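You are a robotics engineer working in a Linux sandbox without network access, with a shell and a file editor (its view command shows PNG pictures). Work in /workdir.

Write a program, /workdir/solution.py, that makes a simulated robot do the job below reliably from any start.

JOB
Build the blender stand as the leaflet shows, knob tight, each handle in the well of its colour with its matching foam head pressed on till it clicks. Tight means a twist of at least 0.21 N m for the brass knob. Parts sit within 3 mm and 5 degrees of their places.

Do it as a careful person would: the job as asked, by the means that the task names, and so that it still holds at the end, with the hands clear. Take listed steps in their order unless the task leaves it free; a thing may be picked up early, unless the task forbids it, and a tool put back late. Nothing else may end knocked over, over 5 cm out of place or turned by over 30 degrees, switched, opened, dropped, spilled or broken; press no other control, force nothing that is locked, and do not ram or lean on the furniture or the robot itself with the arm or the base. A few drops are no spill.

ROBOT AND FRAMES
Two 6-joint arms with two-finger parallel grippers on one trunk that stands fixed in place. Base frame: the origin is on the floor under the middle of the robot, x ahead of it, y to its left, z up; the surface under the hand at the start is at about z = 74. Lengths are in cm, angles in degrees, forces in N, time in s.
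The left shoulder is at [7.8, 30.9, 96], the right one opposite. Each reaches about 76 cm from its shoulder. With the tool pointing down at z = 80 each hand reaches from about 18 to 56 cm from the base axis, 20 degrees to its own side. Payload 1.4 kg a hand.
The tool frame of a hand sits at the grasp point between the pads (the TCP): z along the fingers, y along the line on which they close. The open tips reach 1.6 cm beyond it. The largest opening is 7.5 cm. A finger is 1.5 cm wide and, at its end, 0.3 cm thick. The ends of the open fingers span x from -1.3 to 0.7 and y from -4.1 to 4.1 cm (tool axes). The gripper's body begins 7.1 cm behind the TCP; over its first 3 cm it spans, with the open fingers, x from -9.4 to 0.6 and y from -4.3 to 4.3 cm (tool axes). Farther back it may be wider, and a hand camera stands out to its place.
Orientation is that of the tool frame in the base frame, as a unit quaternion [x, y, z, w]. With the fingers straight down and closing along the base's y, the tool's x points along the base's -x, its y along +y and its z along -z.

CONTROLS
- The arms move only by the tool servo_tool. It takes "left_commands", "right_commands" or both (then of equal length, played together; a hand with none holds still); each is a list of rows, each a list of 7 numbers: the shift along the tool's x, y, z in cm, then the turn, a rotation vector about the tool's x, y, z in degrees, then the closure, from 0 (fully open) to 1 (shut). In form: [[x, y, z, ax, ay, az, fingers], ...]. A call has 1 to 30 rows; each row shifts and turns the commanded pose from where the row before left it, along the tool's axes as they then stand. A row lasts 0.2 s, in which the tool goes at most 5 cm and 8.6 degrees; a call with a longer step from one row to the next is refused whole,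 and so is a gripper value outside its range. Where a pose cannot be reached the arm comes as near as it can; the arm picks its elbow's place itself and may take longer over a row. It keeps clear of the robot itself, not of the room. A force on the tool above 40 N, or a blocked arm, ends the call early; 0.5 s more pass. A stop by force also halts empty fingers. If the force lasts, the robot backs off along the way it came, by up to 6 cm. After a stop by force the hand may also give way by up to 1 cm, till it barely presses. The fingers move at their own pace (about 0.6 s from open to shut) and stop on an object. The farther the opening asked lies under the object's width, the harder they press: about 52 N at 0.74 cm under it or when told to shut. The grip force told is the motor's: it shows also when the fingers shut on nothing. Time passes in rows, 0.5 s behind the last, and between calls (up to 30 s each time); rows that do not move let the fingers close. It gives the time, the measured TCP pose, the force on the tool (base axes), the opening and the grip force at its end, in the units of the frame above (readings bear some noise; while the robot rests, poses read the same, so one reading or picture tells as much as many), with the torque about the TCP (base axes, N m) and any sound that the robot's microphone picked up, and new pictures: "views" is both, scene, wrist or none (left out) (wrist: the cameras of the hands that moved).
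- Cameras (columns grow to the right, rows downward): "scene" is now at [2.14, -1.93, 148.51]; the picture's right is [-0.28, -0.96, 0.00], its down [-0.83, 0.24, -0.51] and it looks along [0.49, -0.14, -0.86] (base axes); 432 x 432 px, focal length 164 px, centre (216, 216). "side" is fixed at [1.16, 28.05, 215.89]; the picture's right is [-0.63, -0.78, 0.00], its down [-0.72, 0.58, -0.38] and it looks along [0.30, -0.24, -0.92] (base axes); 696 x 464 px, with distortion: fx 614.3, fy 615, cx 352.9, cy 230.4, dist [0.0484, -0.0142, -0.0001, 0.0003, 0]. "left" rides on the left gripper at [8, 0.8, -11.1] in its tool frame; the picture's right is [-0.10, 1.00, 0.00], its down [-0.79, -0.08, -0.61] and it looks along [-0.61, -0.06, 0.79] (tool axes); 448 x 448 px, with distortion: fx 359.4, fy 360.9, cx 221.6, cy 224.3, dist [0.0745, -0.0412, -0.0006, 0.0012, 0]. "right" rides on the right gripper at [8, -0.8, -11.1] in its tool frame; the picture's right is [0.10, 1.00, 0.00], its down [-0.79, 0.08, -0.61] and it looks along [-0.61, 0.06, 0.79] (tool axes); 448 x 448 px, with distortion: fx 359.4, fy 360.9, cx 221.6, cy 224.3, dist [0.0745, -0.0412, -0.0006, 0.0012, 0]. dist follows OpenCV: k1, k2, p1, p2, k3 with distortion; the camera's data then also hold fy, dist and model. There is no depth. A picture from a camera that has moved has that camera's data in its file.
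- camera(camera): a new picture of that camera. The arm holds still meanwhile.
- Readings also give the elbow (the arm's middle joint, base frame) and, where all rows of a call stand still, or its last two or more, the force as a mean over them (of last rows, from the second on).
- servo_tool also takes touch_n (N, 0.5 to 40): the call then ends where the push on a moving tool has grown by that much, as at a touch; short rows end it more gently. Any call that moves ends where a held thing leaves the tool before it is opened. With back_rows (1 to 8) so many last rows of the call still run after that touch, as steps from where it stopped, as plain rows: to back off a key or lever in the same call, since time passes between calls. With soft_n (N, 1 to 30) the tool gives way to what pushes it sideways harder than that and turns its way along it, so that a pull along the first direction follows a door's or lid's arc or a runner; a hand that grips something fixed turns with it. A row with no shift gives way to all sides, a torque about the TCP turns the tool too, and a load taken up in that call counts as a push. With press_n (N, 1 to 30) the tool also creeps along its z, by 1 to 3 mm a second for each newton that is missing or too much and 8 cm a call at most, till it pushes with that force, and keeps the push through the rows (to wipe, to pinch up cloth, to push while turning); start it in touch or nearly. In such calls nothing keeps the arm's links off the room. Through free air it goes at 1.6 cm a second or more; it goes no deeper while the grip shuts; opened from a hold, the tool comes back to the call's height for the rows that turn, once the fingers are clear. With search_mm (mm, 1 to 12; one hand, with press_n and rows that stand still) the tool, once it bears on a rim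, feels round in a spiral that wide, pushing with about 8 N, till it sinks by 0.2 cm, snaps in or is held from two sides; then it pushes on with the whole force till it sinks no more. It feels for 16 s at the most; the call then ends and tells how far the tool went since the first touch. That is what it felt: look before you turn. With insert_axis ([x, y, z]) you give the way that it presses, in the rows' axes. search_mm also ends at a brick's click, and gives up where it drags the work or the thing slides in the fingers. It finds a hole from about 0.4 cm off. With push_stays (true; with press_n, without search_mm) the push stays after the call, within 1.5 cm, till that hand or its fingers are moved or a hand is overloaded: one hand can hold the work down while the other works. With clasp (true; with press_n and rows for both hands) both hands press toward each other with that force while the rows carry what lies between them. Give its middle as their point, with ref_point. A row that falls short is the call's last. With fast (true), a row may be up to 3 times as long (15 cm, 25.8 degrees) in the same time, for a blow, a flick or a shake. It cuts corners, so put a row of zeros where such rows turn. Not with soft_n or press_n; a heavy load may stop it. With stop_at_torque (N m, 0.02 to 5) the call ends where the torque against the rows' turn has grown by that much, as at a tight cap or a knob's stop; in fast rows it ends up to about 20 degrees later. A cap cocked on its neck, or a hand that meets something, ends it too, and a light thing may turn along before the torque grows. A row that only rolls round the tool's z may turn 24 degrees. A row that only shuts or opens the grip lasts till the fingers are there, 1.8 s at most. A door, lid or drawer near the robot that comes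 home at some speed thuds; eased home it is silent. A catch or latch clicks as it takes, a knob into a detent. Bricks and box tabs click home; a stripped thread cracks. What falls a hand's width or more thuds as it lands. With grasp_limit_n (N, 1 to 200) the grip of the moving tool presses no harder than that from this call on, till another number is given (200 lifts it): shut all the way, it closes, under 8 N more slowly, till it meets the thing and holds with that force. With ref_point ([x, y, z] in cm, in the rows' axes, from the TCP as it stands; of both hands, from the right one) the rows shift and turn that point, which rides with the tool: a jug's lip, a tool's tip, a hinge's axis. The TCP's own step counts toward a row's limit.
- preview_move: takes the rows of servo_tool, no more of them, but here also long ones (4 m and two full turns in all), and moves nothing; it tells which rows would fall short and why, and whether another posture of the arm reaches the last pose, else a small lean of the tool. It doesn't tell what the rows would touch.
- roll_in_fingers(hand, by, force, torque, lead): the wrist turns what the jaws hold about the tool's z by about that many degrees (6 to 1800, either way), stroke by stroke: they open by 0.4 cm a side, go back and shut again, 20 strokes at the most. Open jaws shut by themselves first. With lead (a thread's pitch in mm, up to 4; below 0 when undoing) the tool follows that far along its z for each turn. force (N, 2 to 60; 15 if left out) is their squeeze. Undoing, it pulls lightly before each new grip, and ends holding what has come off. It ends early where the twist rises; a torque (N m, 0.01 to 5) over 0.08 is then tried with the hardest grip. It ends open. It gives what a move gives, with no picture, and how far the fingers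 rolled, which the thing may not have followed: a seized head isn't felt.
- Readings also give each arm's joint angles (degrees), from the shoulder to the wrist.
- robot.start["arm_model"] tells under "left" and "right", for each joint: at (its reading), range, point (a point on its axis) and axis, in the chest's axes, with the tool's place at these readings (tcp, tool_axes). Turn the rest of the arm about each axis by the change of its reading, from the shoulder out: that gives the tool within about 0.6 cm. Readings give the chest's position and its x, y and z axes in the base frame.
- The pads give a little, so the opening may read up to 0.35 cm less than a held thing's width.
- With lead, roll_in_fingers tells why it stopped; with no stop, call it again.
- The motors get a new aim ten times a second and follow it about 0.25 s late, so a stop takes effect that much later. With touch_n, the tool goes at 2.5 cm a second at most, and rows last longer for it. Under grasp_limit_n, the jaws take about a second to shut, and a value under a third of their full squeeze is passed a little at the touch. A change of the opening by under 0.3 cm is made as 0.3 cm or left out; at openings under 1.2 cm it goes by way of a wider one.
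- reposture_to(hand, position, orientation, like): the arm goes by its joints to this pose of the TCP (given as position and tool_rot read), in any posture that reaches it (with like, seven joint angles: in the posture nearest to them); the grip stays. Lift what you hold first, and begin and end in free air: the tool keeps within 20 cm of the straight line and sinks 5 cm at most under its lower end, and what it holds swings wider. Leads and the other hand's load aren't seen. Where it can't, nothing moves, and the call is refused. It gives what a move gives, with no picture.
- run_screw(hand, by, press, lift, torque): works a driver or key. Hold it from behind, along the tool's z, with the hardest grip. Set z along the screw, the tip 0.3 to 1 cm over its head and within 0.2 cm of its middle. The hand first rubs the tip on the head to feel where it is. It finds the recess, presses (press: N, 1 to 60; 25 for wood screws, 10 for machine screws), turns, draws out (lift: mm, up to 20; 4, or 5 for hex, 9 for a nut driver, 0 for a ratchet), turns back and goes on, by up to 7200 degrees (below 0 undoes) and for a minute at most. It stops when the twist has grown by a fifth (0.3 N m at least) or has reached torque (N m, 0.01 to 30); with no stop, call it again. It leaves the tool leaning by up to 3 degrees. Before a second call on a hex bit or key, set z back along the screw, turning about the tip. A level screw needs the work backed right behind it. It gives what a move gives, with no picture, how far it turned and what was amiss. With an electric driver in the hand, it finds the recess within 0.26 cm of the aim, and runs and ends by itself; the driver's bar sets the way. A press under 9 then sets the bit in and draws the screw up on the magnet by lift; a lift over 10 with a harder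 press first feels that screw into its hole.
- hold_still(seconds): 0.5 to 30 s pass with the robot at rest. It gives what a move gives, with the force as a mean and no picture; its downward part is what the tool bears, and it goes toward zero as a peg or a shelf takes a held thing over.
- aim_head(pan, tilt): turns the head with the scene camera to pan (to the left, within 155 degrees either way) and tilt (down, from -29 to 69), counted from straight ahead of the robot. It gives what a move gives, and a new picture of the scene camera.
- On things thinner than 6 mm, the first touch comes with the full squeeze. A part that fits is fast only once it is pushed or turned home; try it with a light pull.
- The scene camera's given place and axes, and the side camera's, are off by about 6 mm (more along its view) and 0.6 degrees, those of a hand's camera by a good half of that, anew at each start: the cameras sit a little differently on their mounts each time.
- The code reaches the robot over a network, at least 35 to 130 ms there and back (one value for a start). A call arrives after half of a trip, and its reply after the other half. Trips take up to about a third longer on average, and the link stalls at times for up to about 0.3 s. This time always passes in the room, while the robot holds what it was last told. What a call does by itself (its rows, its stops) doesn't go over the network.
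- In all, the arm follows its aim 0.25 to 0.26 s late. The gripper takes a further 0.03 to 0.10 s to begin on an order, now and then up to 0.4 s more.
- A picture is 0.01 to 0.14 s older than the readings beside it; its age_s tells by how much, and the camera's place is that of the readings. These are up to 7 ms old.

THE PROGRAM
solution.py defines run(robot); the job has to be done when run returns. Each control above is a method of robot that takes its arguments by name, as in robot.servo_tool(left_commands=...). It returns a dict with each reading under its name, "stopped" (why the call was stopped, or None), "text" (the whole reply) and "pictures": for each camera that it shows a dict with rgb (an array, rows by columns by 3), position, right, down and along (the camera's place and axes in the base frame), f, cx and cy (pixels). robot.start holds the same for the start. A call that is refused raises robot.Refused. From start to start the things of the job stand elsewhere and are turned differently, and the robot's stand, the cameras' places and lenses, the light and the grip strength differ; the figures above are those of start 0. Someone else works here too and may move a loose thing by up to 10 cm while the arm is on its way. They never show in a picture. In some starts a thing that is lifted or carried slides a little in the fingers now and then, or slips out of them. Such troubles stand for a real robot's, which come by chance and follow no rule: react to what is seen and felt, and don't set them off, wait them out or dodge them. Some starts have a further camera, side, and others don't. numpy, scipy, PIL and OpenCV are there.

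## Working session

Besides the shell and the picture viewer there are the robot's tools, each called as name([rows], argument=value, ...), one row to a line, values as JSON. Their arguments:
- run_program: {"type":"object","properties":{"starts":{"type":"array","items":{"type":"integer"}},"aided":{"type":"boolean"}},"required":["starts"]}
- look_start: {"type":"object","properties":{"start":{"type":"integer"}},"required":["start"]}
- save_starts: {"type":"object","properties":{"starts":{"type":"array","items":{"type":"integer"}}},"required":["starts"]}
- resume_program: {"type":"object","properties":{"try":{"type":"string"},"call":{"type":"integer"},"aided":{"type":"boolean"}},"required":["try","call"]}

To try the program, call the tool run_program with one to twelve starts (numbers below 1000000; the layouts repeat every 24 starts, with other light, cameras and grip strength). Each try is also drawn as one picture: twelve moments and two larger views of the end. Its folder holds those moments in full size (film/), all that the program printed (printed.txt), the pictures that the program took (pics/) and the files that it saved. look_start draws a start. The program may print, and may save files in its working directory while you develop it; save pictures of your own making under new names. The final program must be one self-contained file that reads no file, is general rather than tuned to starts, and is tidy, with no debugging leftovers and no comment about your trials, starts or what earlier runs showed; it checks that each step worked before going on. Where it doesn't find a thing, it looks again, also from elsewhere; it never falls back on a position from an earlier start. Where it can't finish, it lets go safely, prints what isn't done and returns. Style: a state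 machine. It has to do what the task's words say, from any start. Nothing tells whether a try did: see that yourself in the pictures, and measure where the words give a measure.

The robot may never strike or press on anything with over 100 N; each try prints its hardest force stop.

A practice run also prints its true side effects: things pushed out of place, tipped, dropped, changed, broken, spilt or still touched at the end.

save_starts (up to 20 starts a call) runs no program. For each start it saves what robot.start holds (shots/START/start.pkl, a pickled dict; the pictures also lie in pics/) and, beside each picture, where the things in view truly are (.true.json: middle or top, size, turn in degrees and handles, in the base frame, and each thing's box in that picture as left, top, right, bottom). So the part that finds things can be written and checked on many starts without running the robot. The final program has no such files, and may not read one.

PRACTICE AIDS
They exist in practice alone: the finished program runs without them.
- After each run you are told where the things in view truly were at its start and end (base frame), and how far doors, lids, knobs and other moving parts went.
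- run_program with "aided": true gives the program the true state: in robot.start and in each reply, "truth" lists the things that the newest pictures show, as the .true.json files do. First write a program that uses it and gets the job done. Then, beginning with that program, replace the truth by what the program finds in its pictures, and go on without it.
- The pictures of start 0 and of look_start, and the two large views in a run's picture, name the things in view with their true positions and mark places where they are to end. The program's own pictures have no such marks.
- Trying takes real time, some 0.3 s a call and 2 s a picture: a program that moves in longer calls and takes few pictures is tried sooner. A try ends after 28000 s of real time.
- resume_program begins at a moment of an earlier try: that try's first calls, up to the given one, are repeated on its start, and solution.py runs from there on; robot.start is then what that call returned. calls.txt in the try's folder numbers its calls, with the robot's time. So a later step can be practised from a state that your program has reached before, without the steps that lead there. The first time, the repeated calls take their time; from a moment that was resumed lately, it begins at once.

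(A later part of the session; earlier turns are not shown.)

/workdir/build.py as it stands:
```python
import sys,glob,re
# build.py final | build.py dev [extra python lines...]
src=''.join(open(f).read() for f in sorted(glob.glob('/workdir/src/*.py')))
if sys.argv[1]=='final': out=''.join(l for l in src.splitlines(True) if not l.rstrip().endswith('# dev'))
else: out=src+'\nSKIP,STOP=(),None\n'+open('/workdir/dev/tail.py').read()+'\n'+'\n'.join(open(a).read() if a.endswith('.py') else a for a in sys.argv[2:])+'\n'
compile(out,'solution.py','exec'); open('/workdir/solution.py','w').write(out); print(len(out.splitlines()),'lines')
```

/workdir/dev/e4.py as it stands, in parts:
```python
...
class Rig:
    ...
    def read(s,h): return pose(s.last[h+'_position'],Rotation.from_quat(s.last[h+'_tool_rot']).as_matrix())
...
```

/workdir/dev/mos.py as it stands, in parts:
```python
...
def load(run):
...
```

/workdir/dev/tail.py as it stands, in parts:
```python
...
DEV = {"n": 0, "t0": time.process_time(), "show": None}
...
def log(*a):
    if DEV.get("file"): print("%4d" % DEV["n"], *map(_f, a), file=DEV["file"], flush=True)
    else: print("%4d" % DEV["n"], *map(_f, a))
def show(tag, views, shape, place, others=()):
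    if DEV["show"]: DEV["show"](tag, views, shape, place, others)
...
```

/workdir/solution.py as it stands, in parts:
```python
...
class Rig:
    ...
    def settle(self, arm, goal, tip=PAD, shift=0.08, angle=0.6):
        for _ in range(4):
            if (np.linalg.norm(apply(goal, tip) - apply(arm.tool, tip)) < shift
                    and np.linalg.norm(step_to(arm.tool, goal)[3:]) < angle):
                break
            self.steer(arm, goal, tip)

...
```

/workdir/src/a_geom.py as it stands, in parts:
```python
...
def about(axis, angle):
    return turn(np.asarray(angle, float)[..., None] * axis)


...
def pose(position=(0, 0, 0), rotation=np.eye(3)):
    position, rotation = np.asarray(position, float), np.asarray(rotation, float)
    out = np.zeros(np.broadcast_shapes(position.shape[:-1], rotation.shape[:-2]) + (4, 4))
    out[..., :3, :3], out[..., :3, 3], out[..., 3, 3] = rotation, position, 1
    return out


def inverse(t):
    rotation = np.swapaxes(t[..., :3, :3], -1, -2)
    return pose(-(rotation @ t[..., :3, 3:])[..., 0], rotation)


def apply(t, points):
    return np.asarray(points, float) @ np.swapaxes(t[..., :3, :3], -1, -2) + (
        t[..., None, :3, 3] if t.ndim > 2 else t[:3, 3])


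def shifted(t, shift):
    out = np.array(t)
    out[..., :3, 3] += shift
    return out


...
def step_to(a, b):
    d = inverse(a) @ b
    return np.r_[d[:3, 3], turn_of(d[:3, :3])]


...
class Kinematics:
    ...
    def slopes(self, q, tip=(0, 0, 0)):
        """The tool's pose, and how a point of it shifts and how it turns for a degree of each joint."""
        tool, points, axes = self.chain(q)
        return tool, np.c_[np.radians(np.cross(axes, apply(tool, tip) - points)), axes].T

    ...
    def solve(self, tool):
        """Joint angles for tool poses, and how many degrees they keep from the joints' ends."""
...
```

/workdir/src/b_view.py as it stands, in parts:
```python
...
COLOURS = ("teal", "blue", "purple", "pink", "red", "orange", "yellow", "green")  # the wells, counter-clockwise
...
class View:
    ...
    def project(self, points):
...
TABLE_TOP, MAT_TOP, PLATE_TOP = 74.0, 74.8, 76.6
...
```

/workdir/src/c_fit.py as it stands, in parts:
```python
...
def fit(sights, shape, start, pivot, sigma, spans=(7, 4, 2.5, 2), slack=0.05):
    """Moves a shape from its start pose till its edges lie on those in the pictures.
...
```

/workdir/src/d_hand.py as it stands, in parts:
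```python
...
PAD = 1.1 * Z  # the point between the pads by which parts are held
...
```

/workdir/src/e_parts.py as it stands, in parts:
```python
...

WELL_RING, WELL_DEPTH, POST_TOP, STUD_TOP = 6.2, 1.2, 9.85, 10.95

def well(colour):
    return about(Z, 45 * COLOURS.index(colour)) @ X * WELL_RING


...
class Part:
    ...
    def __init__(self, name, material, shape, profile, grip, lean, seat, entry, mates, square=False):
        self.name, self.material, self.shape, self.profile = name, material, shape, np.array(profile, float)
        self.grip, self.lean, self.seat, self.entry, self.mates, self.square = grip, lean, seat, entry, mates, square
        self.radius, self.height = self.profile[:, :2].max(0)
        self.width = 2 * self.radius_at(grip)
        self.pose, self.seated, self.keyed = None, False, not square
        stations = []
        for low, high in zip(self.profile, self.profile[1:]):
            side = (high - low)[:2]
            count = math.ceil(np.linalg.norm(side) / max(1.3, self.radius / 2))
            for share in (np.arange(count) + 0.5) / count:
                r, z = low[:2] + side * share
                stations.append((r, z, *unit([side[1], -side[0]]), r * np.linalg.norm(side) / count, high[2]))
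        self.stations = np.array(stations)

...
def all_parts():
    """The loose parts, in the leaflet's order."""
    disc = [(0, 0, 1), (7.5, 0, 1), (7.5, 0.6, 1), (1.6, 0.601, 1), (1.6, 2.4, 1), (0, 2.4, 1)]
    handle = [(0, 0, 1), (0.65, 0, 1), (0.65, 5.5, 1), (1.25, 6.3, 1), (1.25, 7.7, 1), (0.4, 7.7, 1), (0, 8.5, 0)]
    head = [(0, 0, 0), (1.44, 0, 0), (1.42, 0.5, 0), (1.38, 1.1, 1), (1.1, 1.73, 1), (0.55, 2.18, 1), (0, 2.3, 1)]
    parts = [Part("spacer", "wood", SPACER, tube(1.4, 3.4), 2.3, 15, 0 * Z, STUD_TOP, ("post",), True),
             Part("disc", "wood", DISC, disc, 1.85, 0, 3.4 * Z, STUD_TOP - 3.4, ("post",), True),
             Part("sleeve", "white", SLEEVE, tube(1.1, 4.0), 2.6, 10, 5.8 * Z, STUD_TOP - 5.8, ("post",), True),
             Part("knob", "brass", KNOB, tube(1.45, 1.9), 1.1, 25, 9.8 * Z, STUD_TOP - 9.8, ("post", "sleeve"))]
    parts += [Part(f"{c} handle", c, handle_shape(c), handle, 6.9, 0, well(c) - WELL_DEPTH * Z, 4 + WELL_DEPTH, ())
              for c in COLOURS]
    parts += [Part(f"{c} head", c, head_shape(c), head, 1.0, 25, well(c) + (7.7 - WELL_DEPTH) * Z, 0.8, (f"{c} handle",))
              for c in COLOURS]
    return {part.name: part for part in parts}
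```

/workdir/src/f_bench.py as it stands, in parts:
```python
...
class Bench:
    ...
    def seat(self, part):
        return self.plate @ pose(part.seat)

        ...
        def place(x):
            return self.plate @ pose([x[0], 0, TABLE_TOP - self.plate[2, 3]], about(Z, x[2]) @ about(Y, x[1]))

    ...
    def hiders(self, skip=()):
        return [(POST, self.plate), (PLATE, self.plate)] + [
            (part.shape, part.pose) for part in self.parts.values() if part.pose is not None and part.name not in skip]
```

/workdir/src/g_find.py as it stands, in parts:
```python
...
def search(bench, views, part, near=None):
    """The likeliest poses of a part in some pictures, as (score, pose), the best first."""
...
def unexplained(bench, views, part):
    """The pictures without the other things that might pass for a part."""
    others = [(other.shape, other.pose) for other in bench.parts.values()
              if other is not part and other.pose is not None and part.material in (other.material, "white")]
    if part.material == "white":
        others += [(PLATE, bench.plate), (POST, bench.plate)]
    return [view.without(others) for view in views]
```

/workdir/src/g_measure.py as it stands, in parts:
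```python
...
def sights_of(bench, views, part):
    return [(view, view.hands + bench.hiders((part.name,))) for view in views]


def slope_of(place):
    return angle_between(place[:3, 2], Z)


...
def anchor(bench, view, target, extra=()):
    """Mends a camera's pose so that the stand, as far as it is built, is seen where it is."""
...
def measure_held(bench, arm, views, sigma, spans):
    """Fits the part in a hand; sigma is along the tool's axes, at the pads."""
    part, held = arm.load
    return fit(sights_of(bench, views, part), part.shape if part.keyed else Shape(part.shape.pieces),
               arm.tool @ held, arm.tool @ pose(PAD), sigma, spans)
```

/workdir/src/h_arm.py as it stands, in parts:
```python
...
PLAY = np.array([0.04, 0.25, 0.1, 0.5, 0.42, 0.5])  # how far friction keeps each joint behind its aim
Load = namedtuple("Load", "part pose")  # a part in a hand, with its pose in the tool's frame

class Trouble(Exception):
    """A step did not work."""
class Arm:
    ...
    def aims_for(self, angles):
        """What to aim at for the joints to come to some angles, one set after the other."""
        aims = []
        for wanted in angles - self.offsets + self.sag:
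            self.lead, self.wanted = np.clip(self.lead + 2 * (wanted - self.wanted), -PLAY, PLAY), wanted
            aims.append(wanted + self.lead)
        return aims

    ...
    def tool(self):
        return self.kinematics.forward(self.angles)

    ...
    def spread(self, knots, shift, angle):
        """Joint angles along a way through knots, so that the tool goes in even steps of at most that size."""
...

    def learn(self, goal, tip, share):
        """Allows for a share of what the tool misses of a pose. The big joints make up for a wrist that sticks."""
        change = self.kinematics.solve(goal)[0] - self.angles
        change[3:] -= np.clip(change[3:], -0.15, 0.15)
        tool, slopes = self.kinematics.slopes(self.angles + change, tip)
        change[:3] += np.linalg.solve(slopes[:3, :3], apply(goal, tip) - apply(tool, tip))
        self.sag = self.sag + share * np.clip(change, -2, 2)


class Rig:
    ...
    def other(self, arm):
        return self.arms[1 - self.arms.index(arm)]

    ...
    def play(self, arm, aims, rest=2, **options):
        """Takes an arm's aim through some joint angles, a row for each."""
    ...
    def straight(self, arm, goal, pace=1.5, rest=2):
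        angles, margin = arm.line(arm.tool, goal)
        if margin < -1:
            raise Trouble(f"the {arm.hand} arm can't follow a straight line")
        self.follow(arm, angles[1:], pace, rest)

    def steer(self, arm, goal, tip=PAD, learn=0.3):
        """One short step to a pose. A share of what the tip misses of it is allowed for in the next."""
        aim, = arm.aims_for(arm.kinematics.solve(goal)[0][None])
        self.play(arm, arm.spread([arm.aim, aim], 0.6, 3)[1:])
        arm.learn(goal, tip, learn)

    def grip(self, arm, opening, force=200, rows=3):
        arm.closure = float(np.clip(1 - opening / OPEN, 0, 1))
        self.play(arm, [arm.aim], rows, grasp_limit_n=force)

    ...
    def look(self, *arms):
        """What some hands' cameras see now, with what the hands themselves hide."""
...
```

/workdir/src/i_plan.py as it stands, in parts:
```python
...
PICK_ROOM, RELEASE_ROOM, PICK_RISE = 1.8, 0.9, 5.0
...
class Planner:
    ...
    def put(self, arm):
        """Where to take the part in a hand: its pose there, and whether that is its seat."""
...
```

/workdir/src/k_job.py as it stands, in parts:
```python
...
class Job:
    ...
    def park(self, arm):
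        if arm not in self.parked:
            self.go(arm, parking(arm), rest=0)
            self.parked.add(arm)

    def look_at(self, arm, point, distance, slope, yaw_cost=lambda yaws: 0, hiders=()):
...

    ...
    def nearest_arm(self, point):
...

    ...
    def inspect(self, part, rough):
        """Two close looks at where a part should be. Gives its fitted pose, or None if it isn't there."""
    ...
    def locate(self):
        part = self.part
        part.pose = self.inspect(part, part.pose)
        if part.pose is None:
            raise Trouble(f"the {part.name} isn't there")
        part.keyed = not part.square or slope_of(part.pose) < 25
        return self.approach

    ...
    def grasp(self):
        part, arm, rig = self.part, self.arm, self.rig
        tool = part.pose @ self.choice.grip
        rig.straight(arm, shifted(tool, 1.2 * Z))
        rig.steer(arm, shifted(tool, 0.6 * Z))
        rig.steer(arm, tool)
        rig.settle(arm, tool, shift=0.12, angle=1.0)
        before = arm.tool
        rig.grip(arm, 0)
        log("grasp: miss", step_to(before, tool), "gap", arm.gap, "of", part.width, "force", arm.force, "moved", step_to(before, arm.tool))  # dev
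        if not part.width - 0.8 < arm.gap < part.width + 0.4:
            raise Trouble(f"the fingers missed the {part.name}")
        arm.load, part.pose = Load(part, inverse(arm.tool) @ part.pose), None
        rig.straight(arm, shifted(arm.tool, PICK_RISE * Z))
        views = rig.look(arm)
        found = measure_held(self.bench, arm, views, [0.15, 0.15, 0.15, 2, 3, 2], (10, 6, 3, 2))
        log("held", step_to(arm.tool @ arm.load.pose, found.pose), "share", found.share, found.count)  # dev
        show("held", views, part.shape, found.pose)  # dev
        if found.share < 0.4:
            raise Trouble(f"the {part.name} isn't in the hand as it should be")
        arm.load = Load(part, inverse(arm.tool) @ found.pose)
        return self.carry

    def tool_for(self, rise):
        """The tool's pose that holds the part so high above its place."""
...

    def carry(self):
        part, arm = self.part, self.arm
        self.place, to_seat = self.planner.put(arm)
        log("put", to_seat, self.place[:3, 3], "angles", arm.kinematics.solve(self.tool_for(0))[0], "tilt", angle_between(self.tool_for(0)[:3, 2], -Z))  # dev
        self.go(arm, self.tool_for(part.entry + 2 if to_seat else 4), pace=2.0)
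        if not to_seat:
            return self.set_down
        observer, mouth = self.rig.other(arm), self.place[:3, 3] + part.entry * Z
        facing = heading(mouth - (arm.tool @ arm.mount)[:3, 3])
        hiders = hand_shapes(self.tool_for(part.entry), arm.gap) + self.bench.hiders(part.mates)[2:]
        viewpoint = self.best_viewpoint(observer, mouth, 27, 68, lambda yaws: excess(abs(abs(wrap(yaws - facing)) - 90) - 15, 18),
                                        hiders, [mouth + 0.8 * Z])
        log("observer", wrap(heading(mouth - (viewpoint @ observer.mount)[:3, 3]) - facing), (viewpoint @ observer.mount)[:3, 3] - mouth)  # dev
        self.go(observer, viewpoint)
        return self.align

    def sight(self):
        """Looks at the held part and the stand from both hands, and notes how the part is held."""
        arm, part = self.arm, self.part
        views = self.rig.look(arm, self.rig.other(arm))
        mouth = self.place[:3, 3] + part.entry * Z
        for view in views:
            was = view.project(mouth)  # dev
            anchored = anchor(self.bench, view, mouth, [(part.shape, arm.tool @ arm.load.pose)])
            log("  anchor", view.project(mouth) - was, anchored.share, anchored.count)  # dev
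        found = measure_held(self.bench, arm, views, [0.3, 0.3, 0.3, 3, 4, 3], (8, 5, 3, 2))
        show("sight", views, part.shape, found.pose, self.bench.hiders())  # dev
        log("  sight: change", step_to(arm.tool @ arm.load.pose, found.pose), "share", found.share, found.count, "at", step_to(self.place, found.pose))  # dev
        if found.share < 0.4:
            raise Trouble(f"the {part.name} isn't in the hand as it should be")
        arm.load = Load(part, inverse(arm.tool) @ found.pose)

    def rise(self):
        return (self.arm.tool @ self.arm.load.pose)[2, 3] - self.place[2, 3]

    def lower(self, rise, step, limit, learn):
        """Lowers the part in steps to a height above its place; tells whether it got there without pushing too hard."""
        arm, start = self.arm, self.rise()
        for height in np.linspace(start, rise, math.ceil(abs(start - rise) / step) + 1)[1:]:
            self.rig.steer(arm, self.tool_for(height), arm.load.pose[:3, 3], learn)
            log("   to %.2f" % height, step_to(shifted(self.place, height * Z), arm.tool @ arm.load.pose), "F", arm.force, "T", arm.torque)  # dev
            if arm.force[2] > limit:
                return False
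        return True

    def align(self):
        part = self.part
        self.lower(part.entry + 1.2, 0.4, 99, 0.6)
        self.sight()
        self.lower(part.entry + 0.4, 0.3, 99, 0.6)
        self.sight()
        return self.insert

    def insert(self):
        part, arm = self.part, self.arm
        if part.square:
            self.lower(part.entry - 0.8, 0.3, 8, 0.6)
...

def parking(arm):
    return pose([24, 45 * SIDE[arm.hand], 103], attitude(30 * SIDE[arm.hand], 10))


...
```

```bash
cd /workdir && python - <<'E'
p='/workdir/src/k_job.py'; s=open(p).read()
s=s.replace('''        rig.steer(arm, tool)
        rig.settle(arm, tool, shift=0.12, angle=1.0)
''','''        rig.steer(arm, tool)
''')
a=s.index('    def sight(self)'); b=s.index('def parking')
s=s[:a]+'''    def sight(self):
        """Looks at the held part and the stand from both hands, and notes how the part is held."""
        arm, part, bench = self.arm, self.part, self.bench
        views = self.rig.look(arm, self.rig.other(arm))
        mouth, held = self.place[:3, 3] + part.entry * Z, (part.shape, arm.tool @ arm.load.pose)
        for view in views:
            was = view.project(mouth)  # dev
            anchored = anchor(bench, view, mouth, [held])
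            log("  anchor", view.project(mouth) - was, anchored.share, anchored.count)  # dev
        if part.kind == "head":
            handle = bench.parts[part.mates[0]]
            found = fit([(view, hiders + [held]) for view, hiders in sights_of(bench, views, handle)], handle.shape,
                        handle.pose, bench.seat(handle), [0.05, 0.05, 0.1, 1.5, 1.5, 0.01], (6, 4, 2.5, 2))
            log("  handle", step_to(bench.seat(handle), found.pose), found.share, found.count)  # dev
            if found.share > 0.4:
                handle.pose = found.pose
                self.place[:3, 3] = apply(handle.pose, COLLAR_TOP * Z)
        found = measure_held(bench, arm, views, [0.3, 0.3, 0.3, 3, 4, 3], (8, 5, 3, 2))
        show("sight", views, part.shape, found.pose, bench.hiders())  # dev
        log("  sight: change", step_to(arm.tool @ arm.load.pose, found.pose), "share", found.share, found.count, "at", step_to(self.place, found.pose))  # dev
        if found.share < 0.4:
            raise Trouble(f"the {part.name} isn't in the hand as it should be")
        arm.load = Load(part, inverse(arm.tool) @ found.pose)

    def rise(self):
        return (self.arm.tool @ self.arm.load.pose)[2, 3] - self.place[2, 3]

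    def lower(self, rise, step, limit=np.inf, learn=0.3):
        """Lowers the part in steps to a height above its place; tells whether it got there without pushing too hard."""
        arm, start, foot = self.arm, self.rise(), self.arm.load.pose[:3, 3]
        for height in np.linspace(start, rise, math.ceil(abs(start - rise) / step) + 1)[1:]:
            self.rig.steer(arm, self.tool_for(height), foot, 0)
            log("   to %.2f" % height, step_to(shifted(self.place, height * Z), arm.tool @ arm.load.pose), "F", arm.force, "T", arm.torque)  # dev
            if arm.force[2] > limit:
                return False
            if arm.force[2] < 4:
                arm.learn(self.tool_for(height), foot, learn)
        return True

    def align(self):
        part = self.part
        self.lower(part.entry + 1.4, 0.3)
        self.sight()
        self.lower(part.entry + 0.5, 0.3)
        self.sight()
        return {"handle": self.sink, "head": self.press_on, "knob": self.screw_on}.get(part.kind, self.slide_on)

    def slide_on(self):
        """Takes a part with a square bore down the post; where it sticks on the post's top, it tries anew."""
        part, arm, square = self.part, self.arm, self.place
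        top = POST_TOP - part.seat[2]
        for twist in (0, 0, 2.5, -2.5, 5, -5):
            self.place = square @ pose(rotation=about(Z, twist))
            if self.lower(top + 0.3, 0.3, 7) and self.lower(top - 1.2, 0.25, 9):
                break
            self.rig.straight(arm, self.tool_for(part.entry + 1.2), pace=0.8)
            self.lower(part.entry + 0.4, 0.3)
            self.sight()
        else:
            raise Trouble(f"the {part.name} doesn't go onto the post")
        self.place = square
        drop = part.drop(arm.tool[2, 2])
        self.lower(drop if drop else -0.3, 0.5, 10, 0.15)
        return self.release

    def sink(self):
        """Takes a handle through its hole in the disc and into its well."""
        part, arm = self.part, self.arm
        for _ in range(4):
            self.lower(-0.6, 0.35, 7)
            if self.rise() < 0.4:
                self.sight()  # dev
                return self.release
            self.rig.straight(arm, self.tool_for(self.rise() + 1.5), pace=0.8)
            self.lower(self.rise() - 0.6, 0.3)
            self.sight()
        raise Trouble(f"the {part.name} doesn't go into its well")

    def press_on(self):
        part, arm, rig = self.part, self.arm, self.rig
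        self.lower(-0.4, 0.25, 5)
        self.sight()  # dev
        rig.said, base = "", arm.aim
        for force in (4, 8, 12, 16, 20, 25, 30):
            rig.play(arm, arm.spread([arm.aim, base + arm.push(force)], 0.3, 1.5)[1:])
            log("   press", force, step_to(self.place, arm.tool @ arm.load.pose), "F", arm.force, "T", arm.torque, "gap", arm.gap)  # dev
            if "click" in rig.said:
                break
        rig.play(arm, arm.spread([arm.aim, base], 0.3, 1.5)[1:])
        self.sight()  # dev
        return self.release

    def screw_on(self):
        part, arm, rig = self.part, self.arm, self.rig
        self.lower(-0.2, 0.2, 5)
        self.sight()  # dev
        return KNOB_TEST(self)  # dev

    def set_down(self):
        self.lower(-0.4, 0.4, 6)
        self.part.pose = self.arm.tool @ self.arm.load.pose
        self.let_go(PICK_RISE)
        return self.locate

    def let_go(self, rise):
        arm = self.arm
        self.rig.grip(arm, self.part.width + RELEASE_ROOM)
        arm.load = None
        self.rig.straight(arm, shifted(arm.tool, rise * Z))

    def release(self):
        part = self.part
        top = STUD_TOP - part.seat[2] if part.square else part.height
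        self.let_go(top + 1.8 - part.grip - self.rise())
        part.pose = self.place
        return self.check

    def check(self):
        part, bench, observer = self.part, self.bench, self.rig.other(self.arm)
        self.park(self.arm)
        middle = apply(part.pose, part.grip * Z)
        view = self.look_at(observer, middle, 24 + part.radius, 55, hiders=bench.hiders((part.name, *part.mates))[2:])
        anchor(bench, view, middle)
        loose = 0.03 if part.square or part.kind == "knob" else 0.15
        found = fit(sights_of(bench, [view], part), part.shape, part.pose, pose(middle),
                    [loose, loose, 0.3, 10 * loose, 10 * loose, 2], (8, 5, 3, 2))
        log("check", part.name, step_to(bench.seat(part), found.pose), "share", found.share, found.count)  # dev
        show("check", [view], part.shape, found.pose)  # dev
        part.pose, part.seated = found.pose if part.kind in ("disc", "handle") else part.pose, True
        return self.choose

    def recover(self):
        self.troubles += 1
        if self.troubles > 5 or self.bench is None:
            return None
        arm, part = self.arm, self.part
        if arm is not None:
            if arm.load is not None and arm.gap > part.width - 0.8:
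                return None
            self.lost_at = apply(arm.tool, PAD)
            arm.load = None
            self.rig.grip(arm, part.width + PICK_ROOM)
        return self.seek

    def seek(self):
        """Looks for a part that isn't where it was, first near that place."""
        part, bench = self.part, self.bench
        near, part.pose = np.r_[(self.lost_at if part.pose is None else part.middle)[:2], MAT_TOP], None
        arm = self.nearest_arm(near)
        self.park(self.rig.other(arm))
        views = [self.look_at(arm, near + [dx, 0, 0], 42, 25, lambda yaws: ((yaws - yaw) / 25) ** 2)
                 for dx, yaw in ((-6, -35), (0, 0), (6, 35))]
        for score, rough in search(bench, unexplained(bench, views, part), part, near)[:3]:
            log("seek", score, rough[:3, 3], slope_of(rough))  # dev
            part.pose = self.inspect(part, rough)
            if part.pose is not None:
                part.keyed = not part.square or slope_of(part.pose) < 25
                return self.approach
        return None


'''+s[b:]
s=s.replace('''        part.pose = self.inspect(part, part.pose)
        if part.pose is None:
            raise Trouble(f"the {part.name} isn't there")
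''','''        found = self.inspect(part, part.pose)
        if found is None:
            return self.seek
        part.pose = found
''')
s=s.replace('''        self.place, to_seat = self.planner.put(arm)
''','''        self.place, to_seat = self.planner.put(arm)
        if to_seat and part.kind == "handle":
            holes = apply(self.bench.parts["disc"].pose, [well(colour) for colour in COLOURS])
            self.place[:2, 3] = (self.place[:2, 3] + holes[cdist(holes, [self.place[:3, 3]]).argmin(), :2]) / 2
''')
open(p,'w').write(s)
p='/workdir/src/e_parts.py'; s=open(p).read()
s=s.replace("WELL_RING, WELL_DEPTH, POST_TOP, STUD_TOP = 6.2, 1.2, 9.85, 10.95","WELL_RING, WELL_DEPTH, POST_TOP, STUD_TOP, COLLAR_TOP = 6.2, 1.2, 9.85, 10.95, 7.7")
s=s.replace("well(c) + (7.7 - WELL_DEPTH) * Z","well(c) + (COLLAR_TOP - WELL_DEPTH) * Z")
s=s.replace("        self.radius, self.height = self.profile","        self.kind = name.split()[-1]\n        self.radius, self.height = self.profile")
open(p,'w').write(s)
p='/workdir/src/h_arm.py'; s=open(p).read()
s=s.replace('''    def learn(self, goal''','''    def push(self, force):
        """How far the aim has to lie beyond the joints for the pads to push straight down with a force."""
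        levers = np.degrees(self.kinematics.slopes(self.angles, PAD)[1][2]) / 100
        return np.degrees(-force * levers / STIFFNESS)

    def learn(self, goal''').replace("Load = namedtuple","STIFFNESS = np.array([400, 400, 400, 20, 20, 20])  # N m per radian\nLoad = namedtuple")
open(p,'w').write(s)
E
cat > dev/x2.py <<'E'
def KNOB_TEST(job):
    rig,arm,part=job.rig,job.arm,job.part
    pad=apply(arm.tool,PAD); axis=job.place[:3,3].copy(); tool0=arm.tool.copy()
    def at(yaw,dz=0): return pose(axis+dz*Z,about(Z,yaw))@pose(-axis)@tool0
    yaws=np.arange(-90,91,5.); ok=arm.kinematics.solve(np.array([at(y) for y in yaws]))[1]>8
    lo,hi=max(yaws[ok].min(),-45),min(yaws[ok].max(),45); log('range',lo,hi)
    y=0; tot=0; dz=-.1; rises=0
    rig.grip(arm,0,15)
    for stroke in range(int(DEV.get('strokes',14))):
        while y>lo:
            y2=max(lo,y-15); tot+=y-y2
            rig.play(arm,arm.aims_for(arm.kinematics.solve(np.array([at(v,dz) for v in np.linspace(y,y2,4)[1:]]))[0])); y=y2
            tz=arm.torque[2]+np.cross((arm.tool[:3,3]-axis)/100,arm.force)[2]
            log('  turn',tot,'tz',tz,'F',arm.force,'T',arm.torque,'miss',step_to(at(y,dz),arm.tool),'gap',arm.gap)
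        rig.grip(arm,part.width+1.0)
        rig.play(arm,arm.aims_for(arm.kinematics.solve(np.array([at(v,dz) for v in np.linspace(y,hi,int((hi-y)/6)+2)[1:]]))[0])); y=hi
        views=rig.look(arm,rig.other(arm))
        for v in views: anchor(job.bench,v,axis+Z,[(part.shape,job.place)])
        f=fit(sights_of(job.bench,views,part),part.shape,shifted(job.place,job.rise()*Z),pose(axis+Z),[.1,.1,.4,2,2,.01],(8,5,3,2))
        show('knob',views,part.shape,f.pose); log('knob at',step_to(job.place,f.pose),f.share)
        dz+=f.pose[2,3]+part.grip-apply(arm.tool,PAD)[2]-.03
        rig.steer(arm,at(y,dz),learn=0); rig.grip(arm,0,15)
    return job.release
E
python build.py dev dev/x2.py "STOP='teal handle'"
```

```text
1875 lines
```

run_program(starts=[3,7])

```text
start 3: the program ran to its end; ended at 346 s after 207 calls; force stops 0; side effects: none; picture: runs/013_start3/film.png
truly, at the start (base frame, cm): thick spacer middle [53.4, 20.2, 76.5], turned 153.0 degrees; holed disc middle [54.8, -41.1, 76.0], turned -176.0 degrees; slim sleeve middle [31.8, 0.0, 76.8], turned -103.0 degrees; red blender handle middle [36.3, 26.7, 79.0], turned 131.0 degrees; orange blender handle middle [31.4, -5.7, 79.0], turned 161.0 degrees; yellow blender handle middle [40.8, 8.7, 79.0], turned 110.0 degrees; green blender handle middle [63.3, 10.3, 79.0], turned -4.0 degrees; teal blender handle middle [31.9, 8.7, 79.0], turned -177.0 degrees; blue blender handle middle [49.3, 8.9, 79.0], turned 39.0 degrees; purple blender handle middle [42.8, 18.9, 79.0], turned 87.0 degrees; pink blender handle middle [48.1, 13.8, 79.0], turned 16.0 degrees; brass knob middle [36.6, 2.1, 75.8], turned 75.0 degrees; red foam head middle [57.7, -22.6, 75.9], turned 8.0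 degrees; orange foam head middle [40.5, -37.5, 75.9], turned -90.0 degrees; yellow foam head middle [38.5, -26.4, 75.9], turned 173.0 degrees; green foam head middle [42.0, -22.2, 75.9], turned 1.0 degrees
truly, at the end (base frame, cm): thick spacer middle [51.0, -7.0, 78.3], turned 179.0 degrees; holed disc middle [51.0, -7.0, 81.2], turned -89.0 degrees; slim sleeve middle [31.8, 0.0, 76.8], turned -103.0 degrees; red blender handle middle [36.3, 26.7, 79.0], turned 131.0 degrees; orange blender handle middle [31.4, -5.7, 79.0], turned 161.0 degrees; yellow blender handle middle [40.8, 8.7, 79.0], turned 110.0 degrees; green blender handle middle [63.3, 10.3, 79.0], turned -4.0 degrees; teal blender handle middle [31.9, 8.7, 79.0], turned -177.0 degrees; blue blender handle middle [49.3, 8.9, 79.0], turned 39.0 degrees; purple blender handle middle [42.8, 18.9, 79.0], turned 87.0 degrees; pink blender handle middle [48.1, 13.8, 79.0], turned 16.0 degrees; brass knob middle [36.6, 2.1, 75.8], turned 75.0 degrees; red foam head middle [57.7, -22.6, 75.9], turned 8.0 degrees; orange foam head middle [40.5, -37.5, 75.9], turned -90.0 degrees; yellow foam head middle [38.5, -26.4, 75.9], turned 173.0 degrees; green foam head middle [42.0, -22.2, 75.9], turned 0.0 degrees
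Trouble: the right arm fell short.

start 7: the program ran to its end; ended at 710 s after 426 calls; force stops 0; side effects: none; picture: runs/013_start7/film.png
truly, at the start (base frame, cm): thick spacer middle [56.0, 28.7, 76.5], turned -52.0 degrees; holed disc middle [49.5, -20.5, 76.0], turned -90.0 degrees; slim sleeve middle [50.3, 27.9, 76.8], turned -104.0 degrees; red blender handle middle [34.1, 28.8, 79.0], turned 67.0 degrees; orange blender handle middle [36.9, 24.3, 79.0], turned -90.0 degrees; yellow blender handle middle [34.1, 16.8, 79.0], turned 36.0 degrees; green blender handle middle [43.2, 23.1, 79.0], turned 124.0 degrees; teal blender handle middle [45.1, 31.3, 79.0], turned -41.0 degrees; blue blender handle middle [46.1, 17.8, 79.0], turned 155.0 degrees; purple blender handle middle [29.0, 37.8, 78.2], turned 27.0 degrees; pink blender handle middle [27.5, 18.4, 79.0], turned 52.0 degrees; brass knob middle [53.0, 18.0, 75.8], turned -90.0 degrees; red foam head middle [23.8, 4.2, 75.6], turned 153.0 degrees; orange foam head middle [35.0, -31.8, 75.7], turned -176.0 degrees; yellow foam head middle [30.0, -5.3, 75.9], turned -140.0 degrees; green foam head middle [29.5, -20.7, 75.9], turned -1.0 degrees
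truly, at the end (base frame, cm): thick spacer middle [46.0, 3.1, 78.3], turned -88.0 degrees; holed disc middle [46.0, 3.0, 81.2], turned -90.0 degrees; slim sleeve middle [46.0, 3.0, 84.4], turned 179.0 degrees; red blender handle middle [34.1, 28.8, 79.0], turned 67.0 degrees; orange blender handle middle [36.9, 24.3, 79.0], turned -90.0 degrees; yellow blender handle middle [34.1, 16.8, 79.0], turned 36.0 degrees; green blender handle middle [43.2, 23.1, 79.0], turned 124.0 degrees; teal blender handle middle [45.1, 31.3, 79.0], turned -41.0 degrees; blue blender handle middle [46.1, 17.8, 79.0], turned 155.0 degrees; purple blender handle middle [29.0, 37.8, 78.2], turned 27.0 degrees; pink blender handle middle [27.5, 18.4, 79.0], turned 52.0 degrees; brass knob middle [46.0, 3.0, 87.7], turned 122.0 degrees; red foam head middle [23.8, 4.2, 75.6], turned 154.0 degrees; orange foam head middle [35.0, -31.9, 75.6], turned -176.0 degrees; yellow foam head middle [30.0, -5.3, 75.9], turned -140.0 degrees; green foam head middle [29.5, -20.7, 75.9], turned -1.0 degrees
```

```bash
cd /workdir && grep -v "found \|anchor\|-- \|    to \|turn " runs/013_start7/log.txt | cut -c1-150 | tail -42; grep "turn " runs/013_start7/log.txt | awk '{printf "%s:%s ",$3,$5}'; echo; tail -8 runs/013_start3/log.txt | cut -c1-150;  sed -n '/slide_on disc/,/check disc/p' runs/013_start3/log.txt | cut -c1-120
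```

```text
 129   sight: change [0.03 0.02 -0.09 -0.50 -0.13 -0.12] share 0.72 283 at [0.03 0.02 8.69 -0.71 -0.04 -0.04]
 133   sight: change [-0.00 -0.01 -0.02 -0.31 -0.04 -0.03] share 0.65 260 at [-0.03 0.00 7.98 -0.33 0.01 -0.07]
 148   sight: change [0.01 -0.00 -0.01 0.10 -0.14 0.19] share 0.63 253 at [0.00 -0.04 7.85 0.22 0.06 0.07]
 164   sight: change [-0.04 -0.02 0.15 0.43 0.35 0.09] share 0.87 342 at [0.05 0.04 8.39 0.51 0.39 0.00]
 192 check disc [-0.01 -0.02 -0.01 -0.12 0.08 -0.35] share 0.93 188
 196 inspect sleeve [49.65 28.90 74.80] slope 0.08 yaw -13.32 share 0.98 84 like 0.90 [0.91 0.91]
 196 pick left cost 0.20 angles [-1.66 42.33 91.57 32.30 -5.96 -22.60] tilt 15.01
 199 hover [-0.10 -0.13 -0.03] share 0.99 80
 203 grasp: miss [0.10 0.02 -0.01 -0.22 0.31 -0.02] gap 2.11 of 2.20 force [-5.25 0.85 2.41] moved [0.04 0.02 0.09 -0.20 0.04 0.05]
 205 held [0.02 0.06 -0.12 0.40 0.30 0.15] share 1.00 64
 205 put True [45.99 3.73 82.40] angles [-32.98 45.50 67.45 52.94 5.95 20.52] tilt 15.29
 206 observer 94.50 [-20.13 -15.45 9.23]
 211   sight: change [-0.04 -0.03 -0.21 -0.31 0.60 0.37] share 0.85 82 at [0.04 0.02 6.40 -0.07 0.57 0.17]
 215   sight: change [0.02 -0.05 0.03 0.06 -0.04 -0.17] share 0.89 85 at [0.02 -0.03 5.66 0.11 -0.07 -0.32]
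 238 check sleeve [0.01 -0.00 0.01 0.02 0.01 -89.59] share 0.96 43
 243 inspect knob [52.72 18.95 74.79] slope 0.00 yaw 0.00 share 0.81 64 like 0.97 [0.98 0.98]
 243 pick left cost 0.01 angles [-13.37 52.55 76.42 36.18 -2.16 -8.08] tilt 15.00
 246 hover [-0.25 -0.11 -0.02] share 0.59 22
 250 grasp: miss [0.00 0.02 -0.06 0.04 0.25 0.04] gap 2.90 of 2.90 force [-7.07 2.47 2.39] moved [-0.00 -0.02 0.04 -0.07 0.12 -0.04]
 252 held [0.15 -0.04 -0.19 -0.20 5.23 0.12] share 0.81 29
 252 put True [45.99 3.73 86.40] angles [-33.58 37.71 75.68 46.29 -0.52 0.70] tilt 20.34
 253 observer 132.68 [3.55 -26.96 12.68]
 257   sight: change [-0.30 0.07 0.12 -2.14 4.47 -0.26] share 0.68 38 at [-0.29 -0.01 2.70 -2.23 4.25 -0.18]
 262   sight: change [0.03 -0.06 -0.02 -0.01 -0.87 -0.75] share 0.67 39 at [0.06 -0.02 1.63 0.05 -0.84 -0.78]
 269   sight: change [0.02 -0.12 0.03 -0.24 1.20 0.19] share 0.79 44 at [-0.07 -0.08 0.75 -0.24 1.61 0.55]
 269 range -45 45
 276 knob at [0.00 -0.03 0.59 -3.78 4.36 0.00] 0.69
 287 knob at [0.02 -0.01 0.56 -4.26 4.58 0.00] 0.66
 298 knob at [0.01 -0.01 0.53 -3.96 4.44 0.00] 0.55
 309 knob at [0.03 -0.01 0.50 -4.01 4.17 0.00] 0.55
 320 knob at [-0.02 0.03 0.48 -3.44 4.86 0.00] 0.61
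 331 knob at [-0.00 0.03 0.45 -3.63 3.81 0.00] 0.56
 342 knob at [-0.06 0.01 0.46 -3.07 4.19 0.00] 0.58
 353 knob at [-0.01 0.01 0.40 -3.01 4.14 0.00] 0.59
 364 knob at [-0.01 0.05 0.35 -3.15 3.47 0.00] 0.68
 375 knob at [0.03 0.07 0.32 -2.66 3.50 0.00] 0.65
 386 knob at [0.01 0.07 0.30 -2.32 3.80 0.00] 0.63
 397 knob at [-0.02 0.05 0.29 -2.39 3.79 0.00] 0.66
 408 knob at [-0.01 0.04 0.28 -2.69 3.66 0.00] 0.70
 419 knob at [-0.04 0.01 0.26 -3.17 3.63 0.00] 0.70
 426 check knob [-0.00 0.01 0.26 -0.00 0.01 -30.12] share 0.71 27
 426 cpu 37.37 sim 710.10
15:0.11 30:0.13 45:0.13 60:0.18 75:0.14 90:0.10 105:0.14 120:0.15 135:0.15 150:0.08 165:0.13 180:0.10 195:0.15 210:0.12 225:0.13 240:0.12 255:0.10 270:0.14 285:0.11 300:0.15 315:0.12 330:0.14 345:0.13 360:0.11 375:0.10 390:0.12 405:0.16 420:0.16 435:0.10 450:0.10 465:0.10 480:0.08 495:0.15 510:0.12 525:0.11 540:0.13 555:0.12 570:0.17 585:0.16 600:0.15 615:0.11 630:0.13 645:0.14 660:0.11 675:0.10 690:0.16 705:0.12 720:0.10 735:0.10 750:0.12 765:0.13 780:0.12 795:0.16 810:0.13 825:0.11 840:0.17 855:0.16 870:0.13 885:0.14 900:0.13 915:0.11 930:0.15 945:0.11 960:0.14 975:0.12 990:0.14 1005:0.11 1020:0.13 1035:0.13 1050:0.14 1065:0.12 1080:0.12 1095:0.13 1110:0.12 1125:0.13 1140:0.10 1155:0.12 1170:0.09 1185:0.13 1200:0.16 1215:0.14 
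 189 -- seek sleeve
 195 seek 0.58 [36.65 -40.14 74.89] 71.13
 199 inspect sleeve [38.70 -40.51 74.59] slope 5.27 yaw -28.13 share 0.33 28 like 0.28 [0.47 0.40 0.48]
 199 seek 0.54 [36.75 -40.54 76.49] 104.71
 203 inspect sleeve [32.84 -40.13 74.42] slope 72.11 yaw 167.25 share 0.47 43 like 0.55 [0.60 0.54 0.58]
 203 seek 0.50 [30.50 -40.29 74.42] 0.00
 207 inspect sleeve [30.77 -40.41 74.19] slope 6.06 yaw -7.27 share 0.40 33 like 0.39 [0.49 0.44 0.53]
 207 cpu 23.95 sim 345.50
 132 -- slide_on disc
 133    to 7.74 [-0.07 -0.05 0.06 -0.09 0.08 0.01] F [1.34 0.64 0.79] T [-0.10 0.06 -0.02]
 134    to 7.49 [-0.06 -0.01 0.04 -0.04 0.12 0.03] F [4.26 3.02 1.58] T [-0.11 0.03 0.04]
 135    to 7.24 [0.02 -0.02 -0.01 -0.10 0.07 0.08] F [5.16 2.34 0.93] T [-0.13 0.02 0.04]
 136    to 7.00 [-0.03 0.01 0.02 -0.00 0.12 -0.01] F [6.24 2.76 1.12] T [-0.12 0.01 0.01]
 137    to 6.75 [-0.01 0.04 -0.08 0.06 0.14 0.02] F [1.53 0.84 0.39] T [-0.11 0.02 0.00]
 138    to 6.44 [-0.04 0.09 -0.02 0.11 0.12 0.02] F [4.66 2.17 1.90] T [-0.09 0.01 0.01]
 139    to 6.20 [-0.06 0.11 0.11 0.22 0.20 -0.04] F [4.39 2.09 5.19] T [-0.10 0.03 -0.02]
 140    to 5.96 [-0.02 0.09 0.29 -0.02 0.10 -0.03] F [6.02 2.57 9.23] T [-0.10 0.02 0.01]
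 142    to 8.37 [0.04 -0.05 -0.16 0.16 -0.09 -0.15] F [4.29 2.05 0.09] T [-0.12 0.07 -0.01]
 143    to 8.16 [0.04 -0.07 0.06 0.12 -0.11 -0.16] F [2.09 1.26 -0.68] T [-0.11 0.04 -0.03]
 144    to 7.95 [0.06 -0.03 -0.18 0.16 -0.07 -0.14] F [10.45 4.96 1.16] T [-0.07 0.02 0.02]
 145   anchor [0.00 0.00] 0.00 0
 145   anchor [1.80 0.15] 0.86 32
 145   sight: change [-0.00 -0.00 -0.04 -0.24 0.56 -0.05] share 0.47 160 at [0.06 -0.04 7.72 -0.07 0.49 -0.19]
 146    to 7.48 [0.03 0.05 -0.17 0.03 -0.13 -0.26] F [10.96 5.36 0.82] T [-0.10 0.06 -0.02]
 147    to 7.24 [0.07 0.02 0.04 -0.04 -0.12 -0.13] F [-0.91 -0.23 -2.45] T [-0.07 0.02 -0.02]
 148    to 6.99 [0.03 -0.01 0.28 -0.05 -0.13 -0.16] F [0.35 0.99 -0.53] T [-0.09 0.03 -0.08]
 149    to 6.75 [0.00 -0.00 -0.01 0.01 -0.11 -0.23] F [4.55 2.53 1.51] T [-0.07 0.06 -0.08]
 150    to 6.49 [0.06 0.00 0.05 -0.06 -0.14 -0.14] F [4.96 2.56 1.28] T [-0.05 0.03 0.00]
 151    to 6.24 [-0.02 -0.01 -0.00 -0.01 -0.12 -0.25] F [3.97 2.15 1.76] T [-0.06 0.07 -0.08]
 152    to 5.99 [0.02 -0.06 0.02 -0.19 -0.14 -0.12] F [4.26 2.21 1.39] T [-0.10 0.02 -0.09]
 153    to 5.75 [-0.01 -0.06 0.10 -0.12 -0.16 -0.14] F [0.24 0.31 1.56] T [-0.07 0.06 -0.04]
 154    to 5.50 [-0.05 -0.07 -0.11 -0.16 -0.11 -0.11] F [-0.05 0.61 1.04] T [-0.07 0.00 -0.05]
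 155    to 5.25 [0.01 -0.03 -0.18 -0.19 -0.17 -0.06] F [1.89 0.87 1.76] T [-0.08 0.06 -0.03]
 156    to 4.58 [0.16 -0.06 -0.12 -0.03 -0.09 0.07] F [-7.94 -3.63 -0.96] T [0.02 -0.05 -0.02]
 157    to 4.09 [0.06 -0.01 -0.18 0.07 -0.00 0.07] F [1.73 0.51 1.35] T [-0.09 0.05 -0.03]
 158    to 3.61 [0.07 0.01 0.08 0.06 -0.02 0.08] F [0.54 0.42 1.64] T [-0.09 0.04 0.01]
 159    to 3.12 [-0.01 -0.04 0.09 0.17 -0.07 -0.06] F [-0.68 -0.19 2.03] T [-0.08 0.05 -0.04]
 160    to 2.63 [-0.02 -0.03 0.03 0.04 -0.11 -0.03] F [0.21 0.50 1.89] T [-0.06 0.00 -0.03]
 161    to 2.14 [-0.04 -0.05 0.08 0.01 -0.13 -0.09] F [-0.14 -0.38 1.92] T [-0.08 0.02 -0.02]
 162    to 1.65 [0.05 -0.00 0.06 0.11 -0.08 0.02] F [-0.43 0.16 2.28] T [-0.11 0.03 -0.01]
 163    to 1.16 [0.04 -0.01 0.02 0.04 -0.16 0.01] F [-0.16 0.01 2.04] T [-0.09 0.06 -0.04]
 164    to 0.68 [0.06 0.01 0.02 0.13 -0.07 0.03] F [-0.80 -0.35 1.76] T [-0.09 0.10 -0.03]
 165    to 0.19 [-0.00 -0.01 0.08 0.08 -0.12 -0.01] F [-0.34 0.27 2.41] T [-0.11 0.05 -0.04]
 166    to -0.30 [-0.00 -0.04 0.19 0.01 -0.15 -0.02] F [1.11 0.62 5.64] T [-0.13 0.02 0.00]
 166 -- release disc
 168 -- check disc
```

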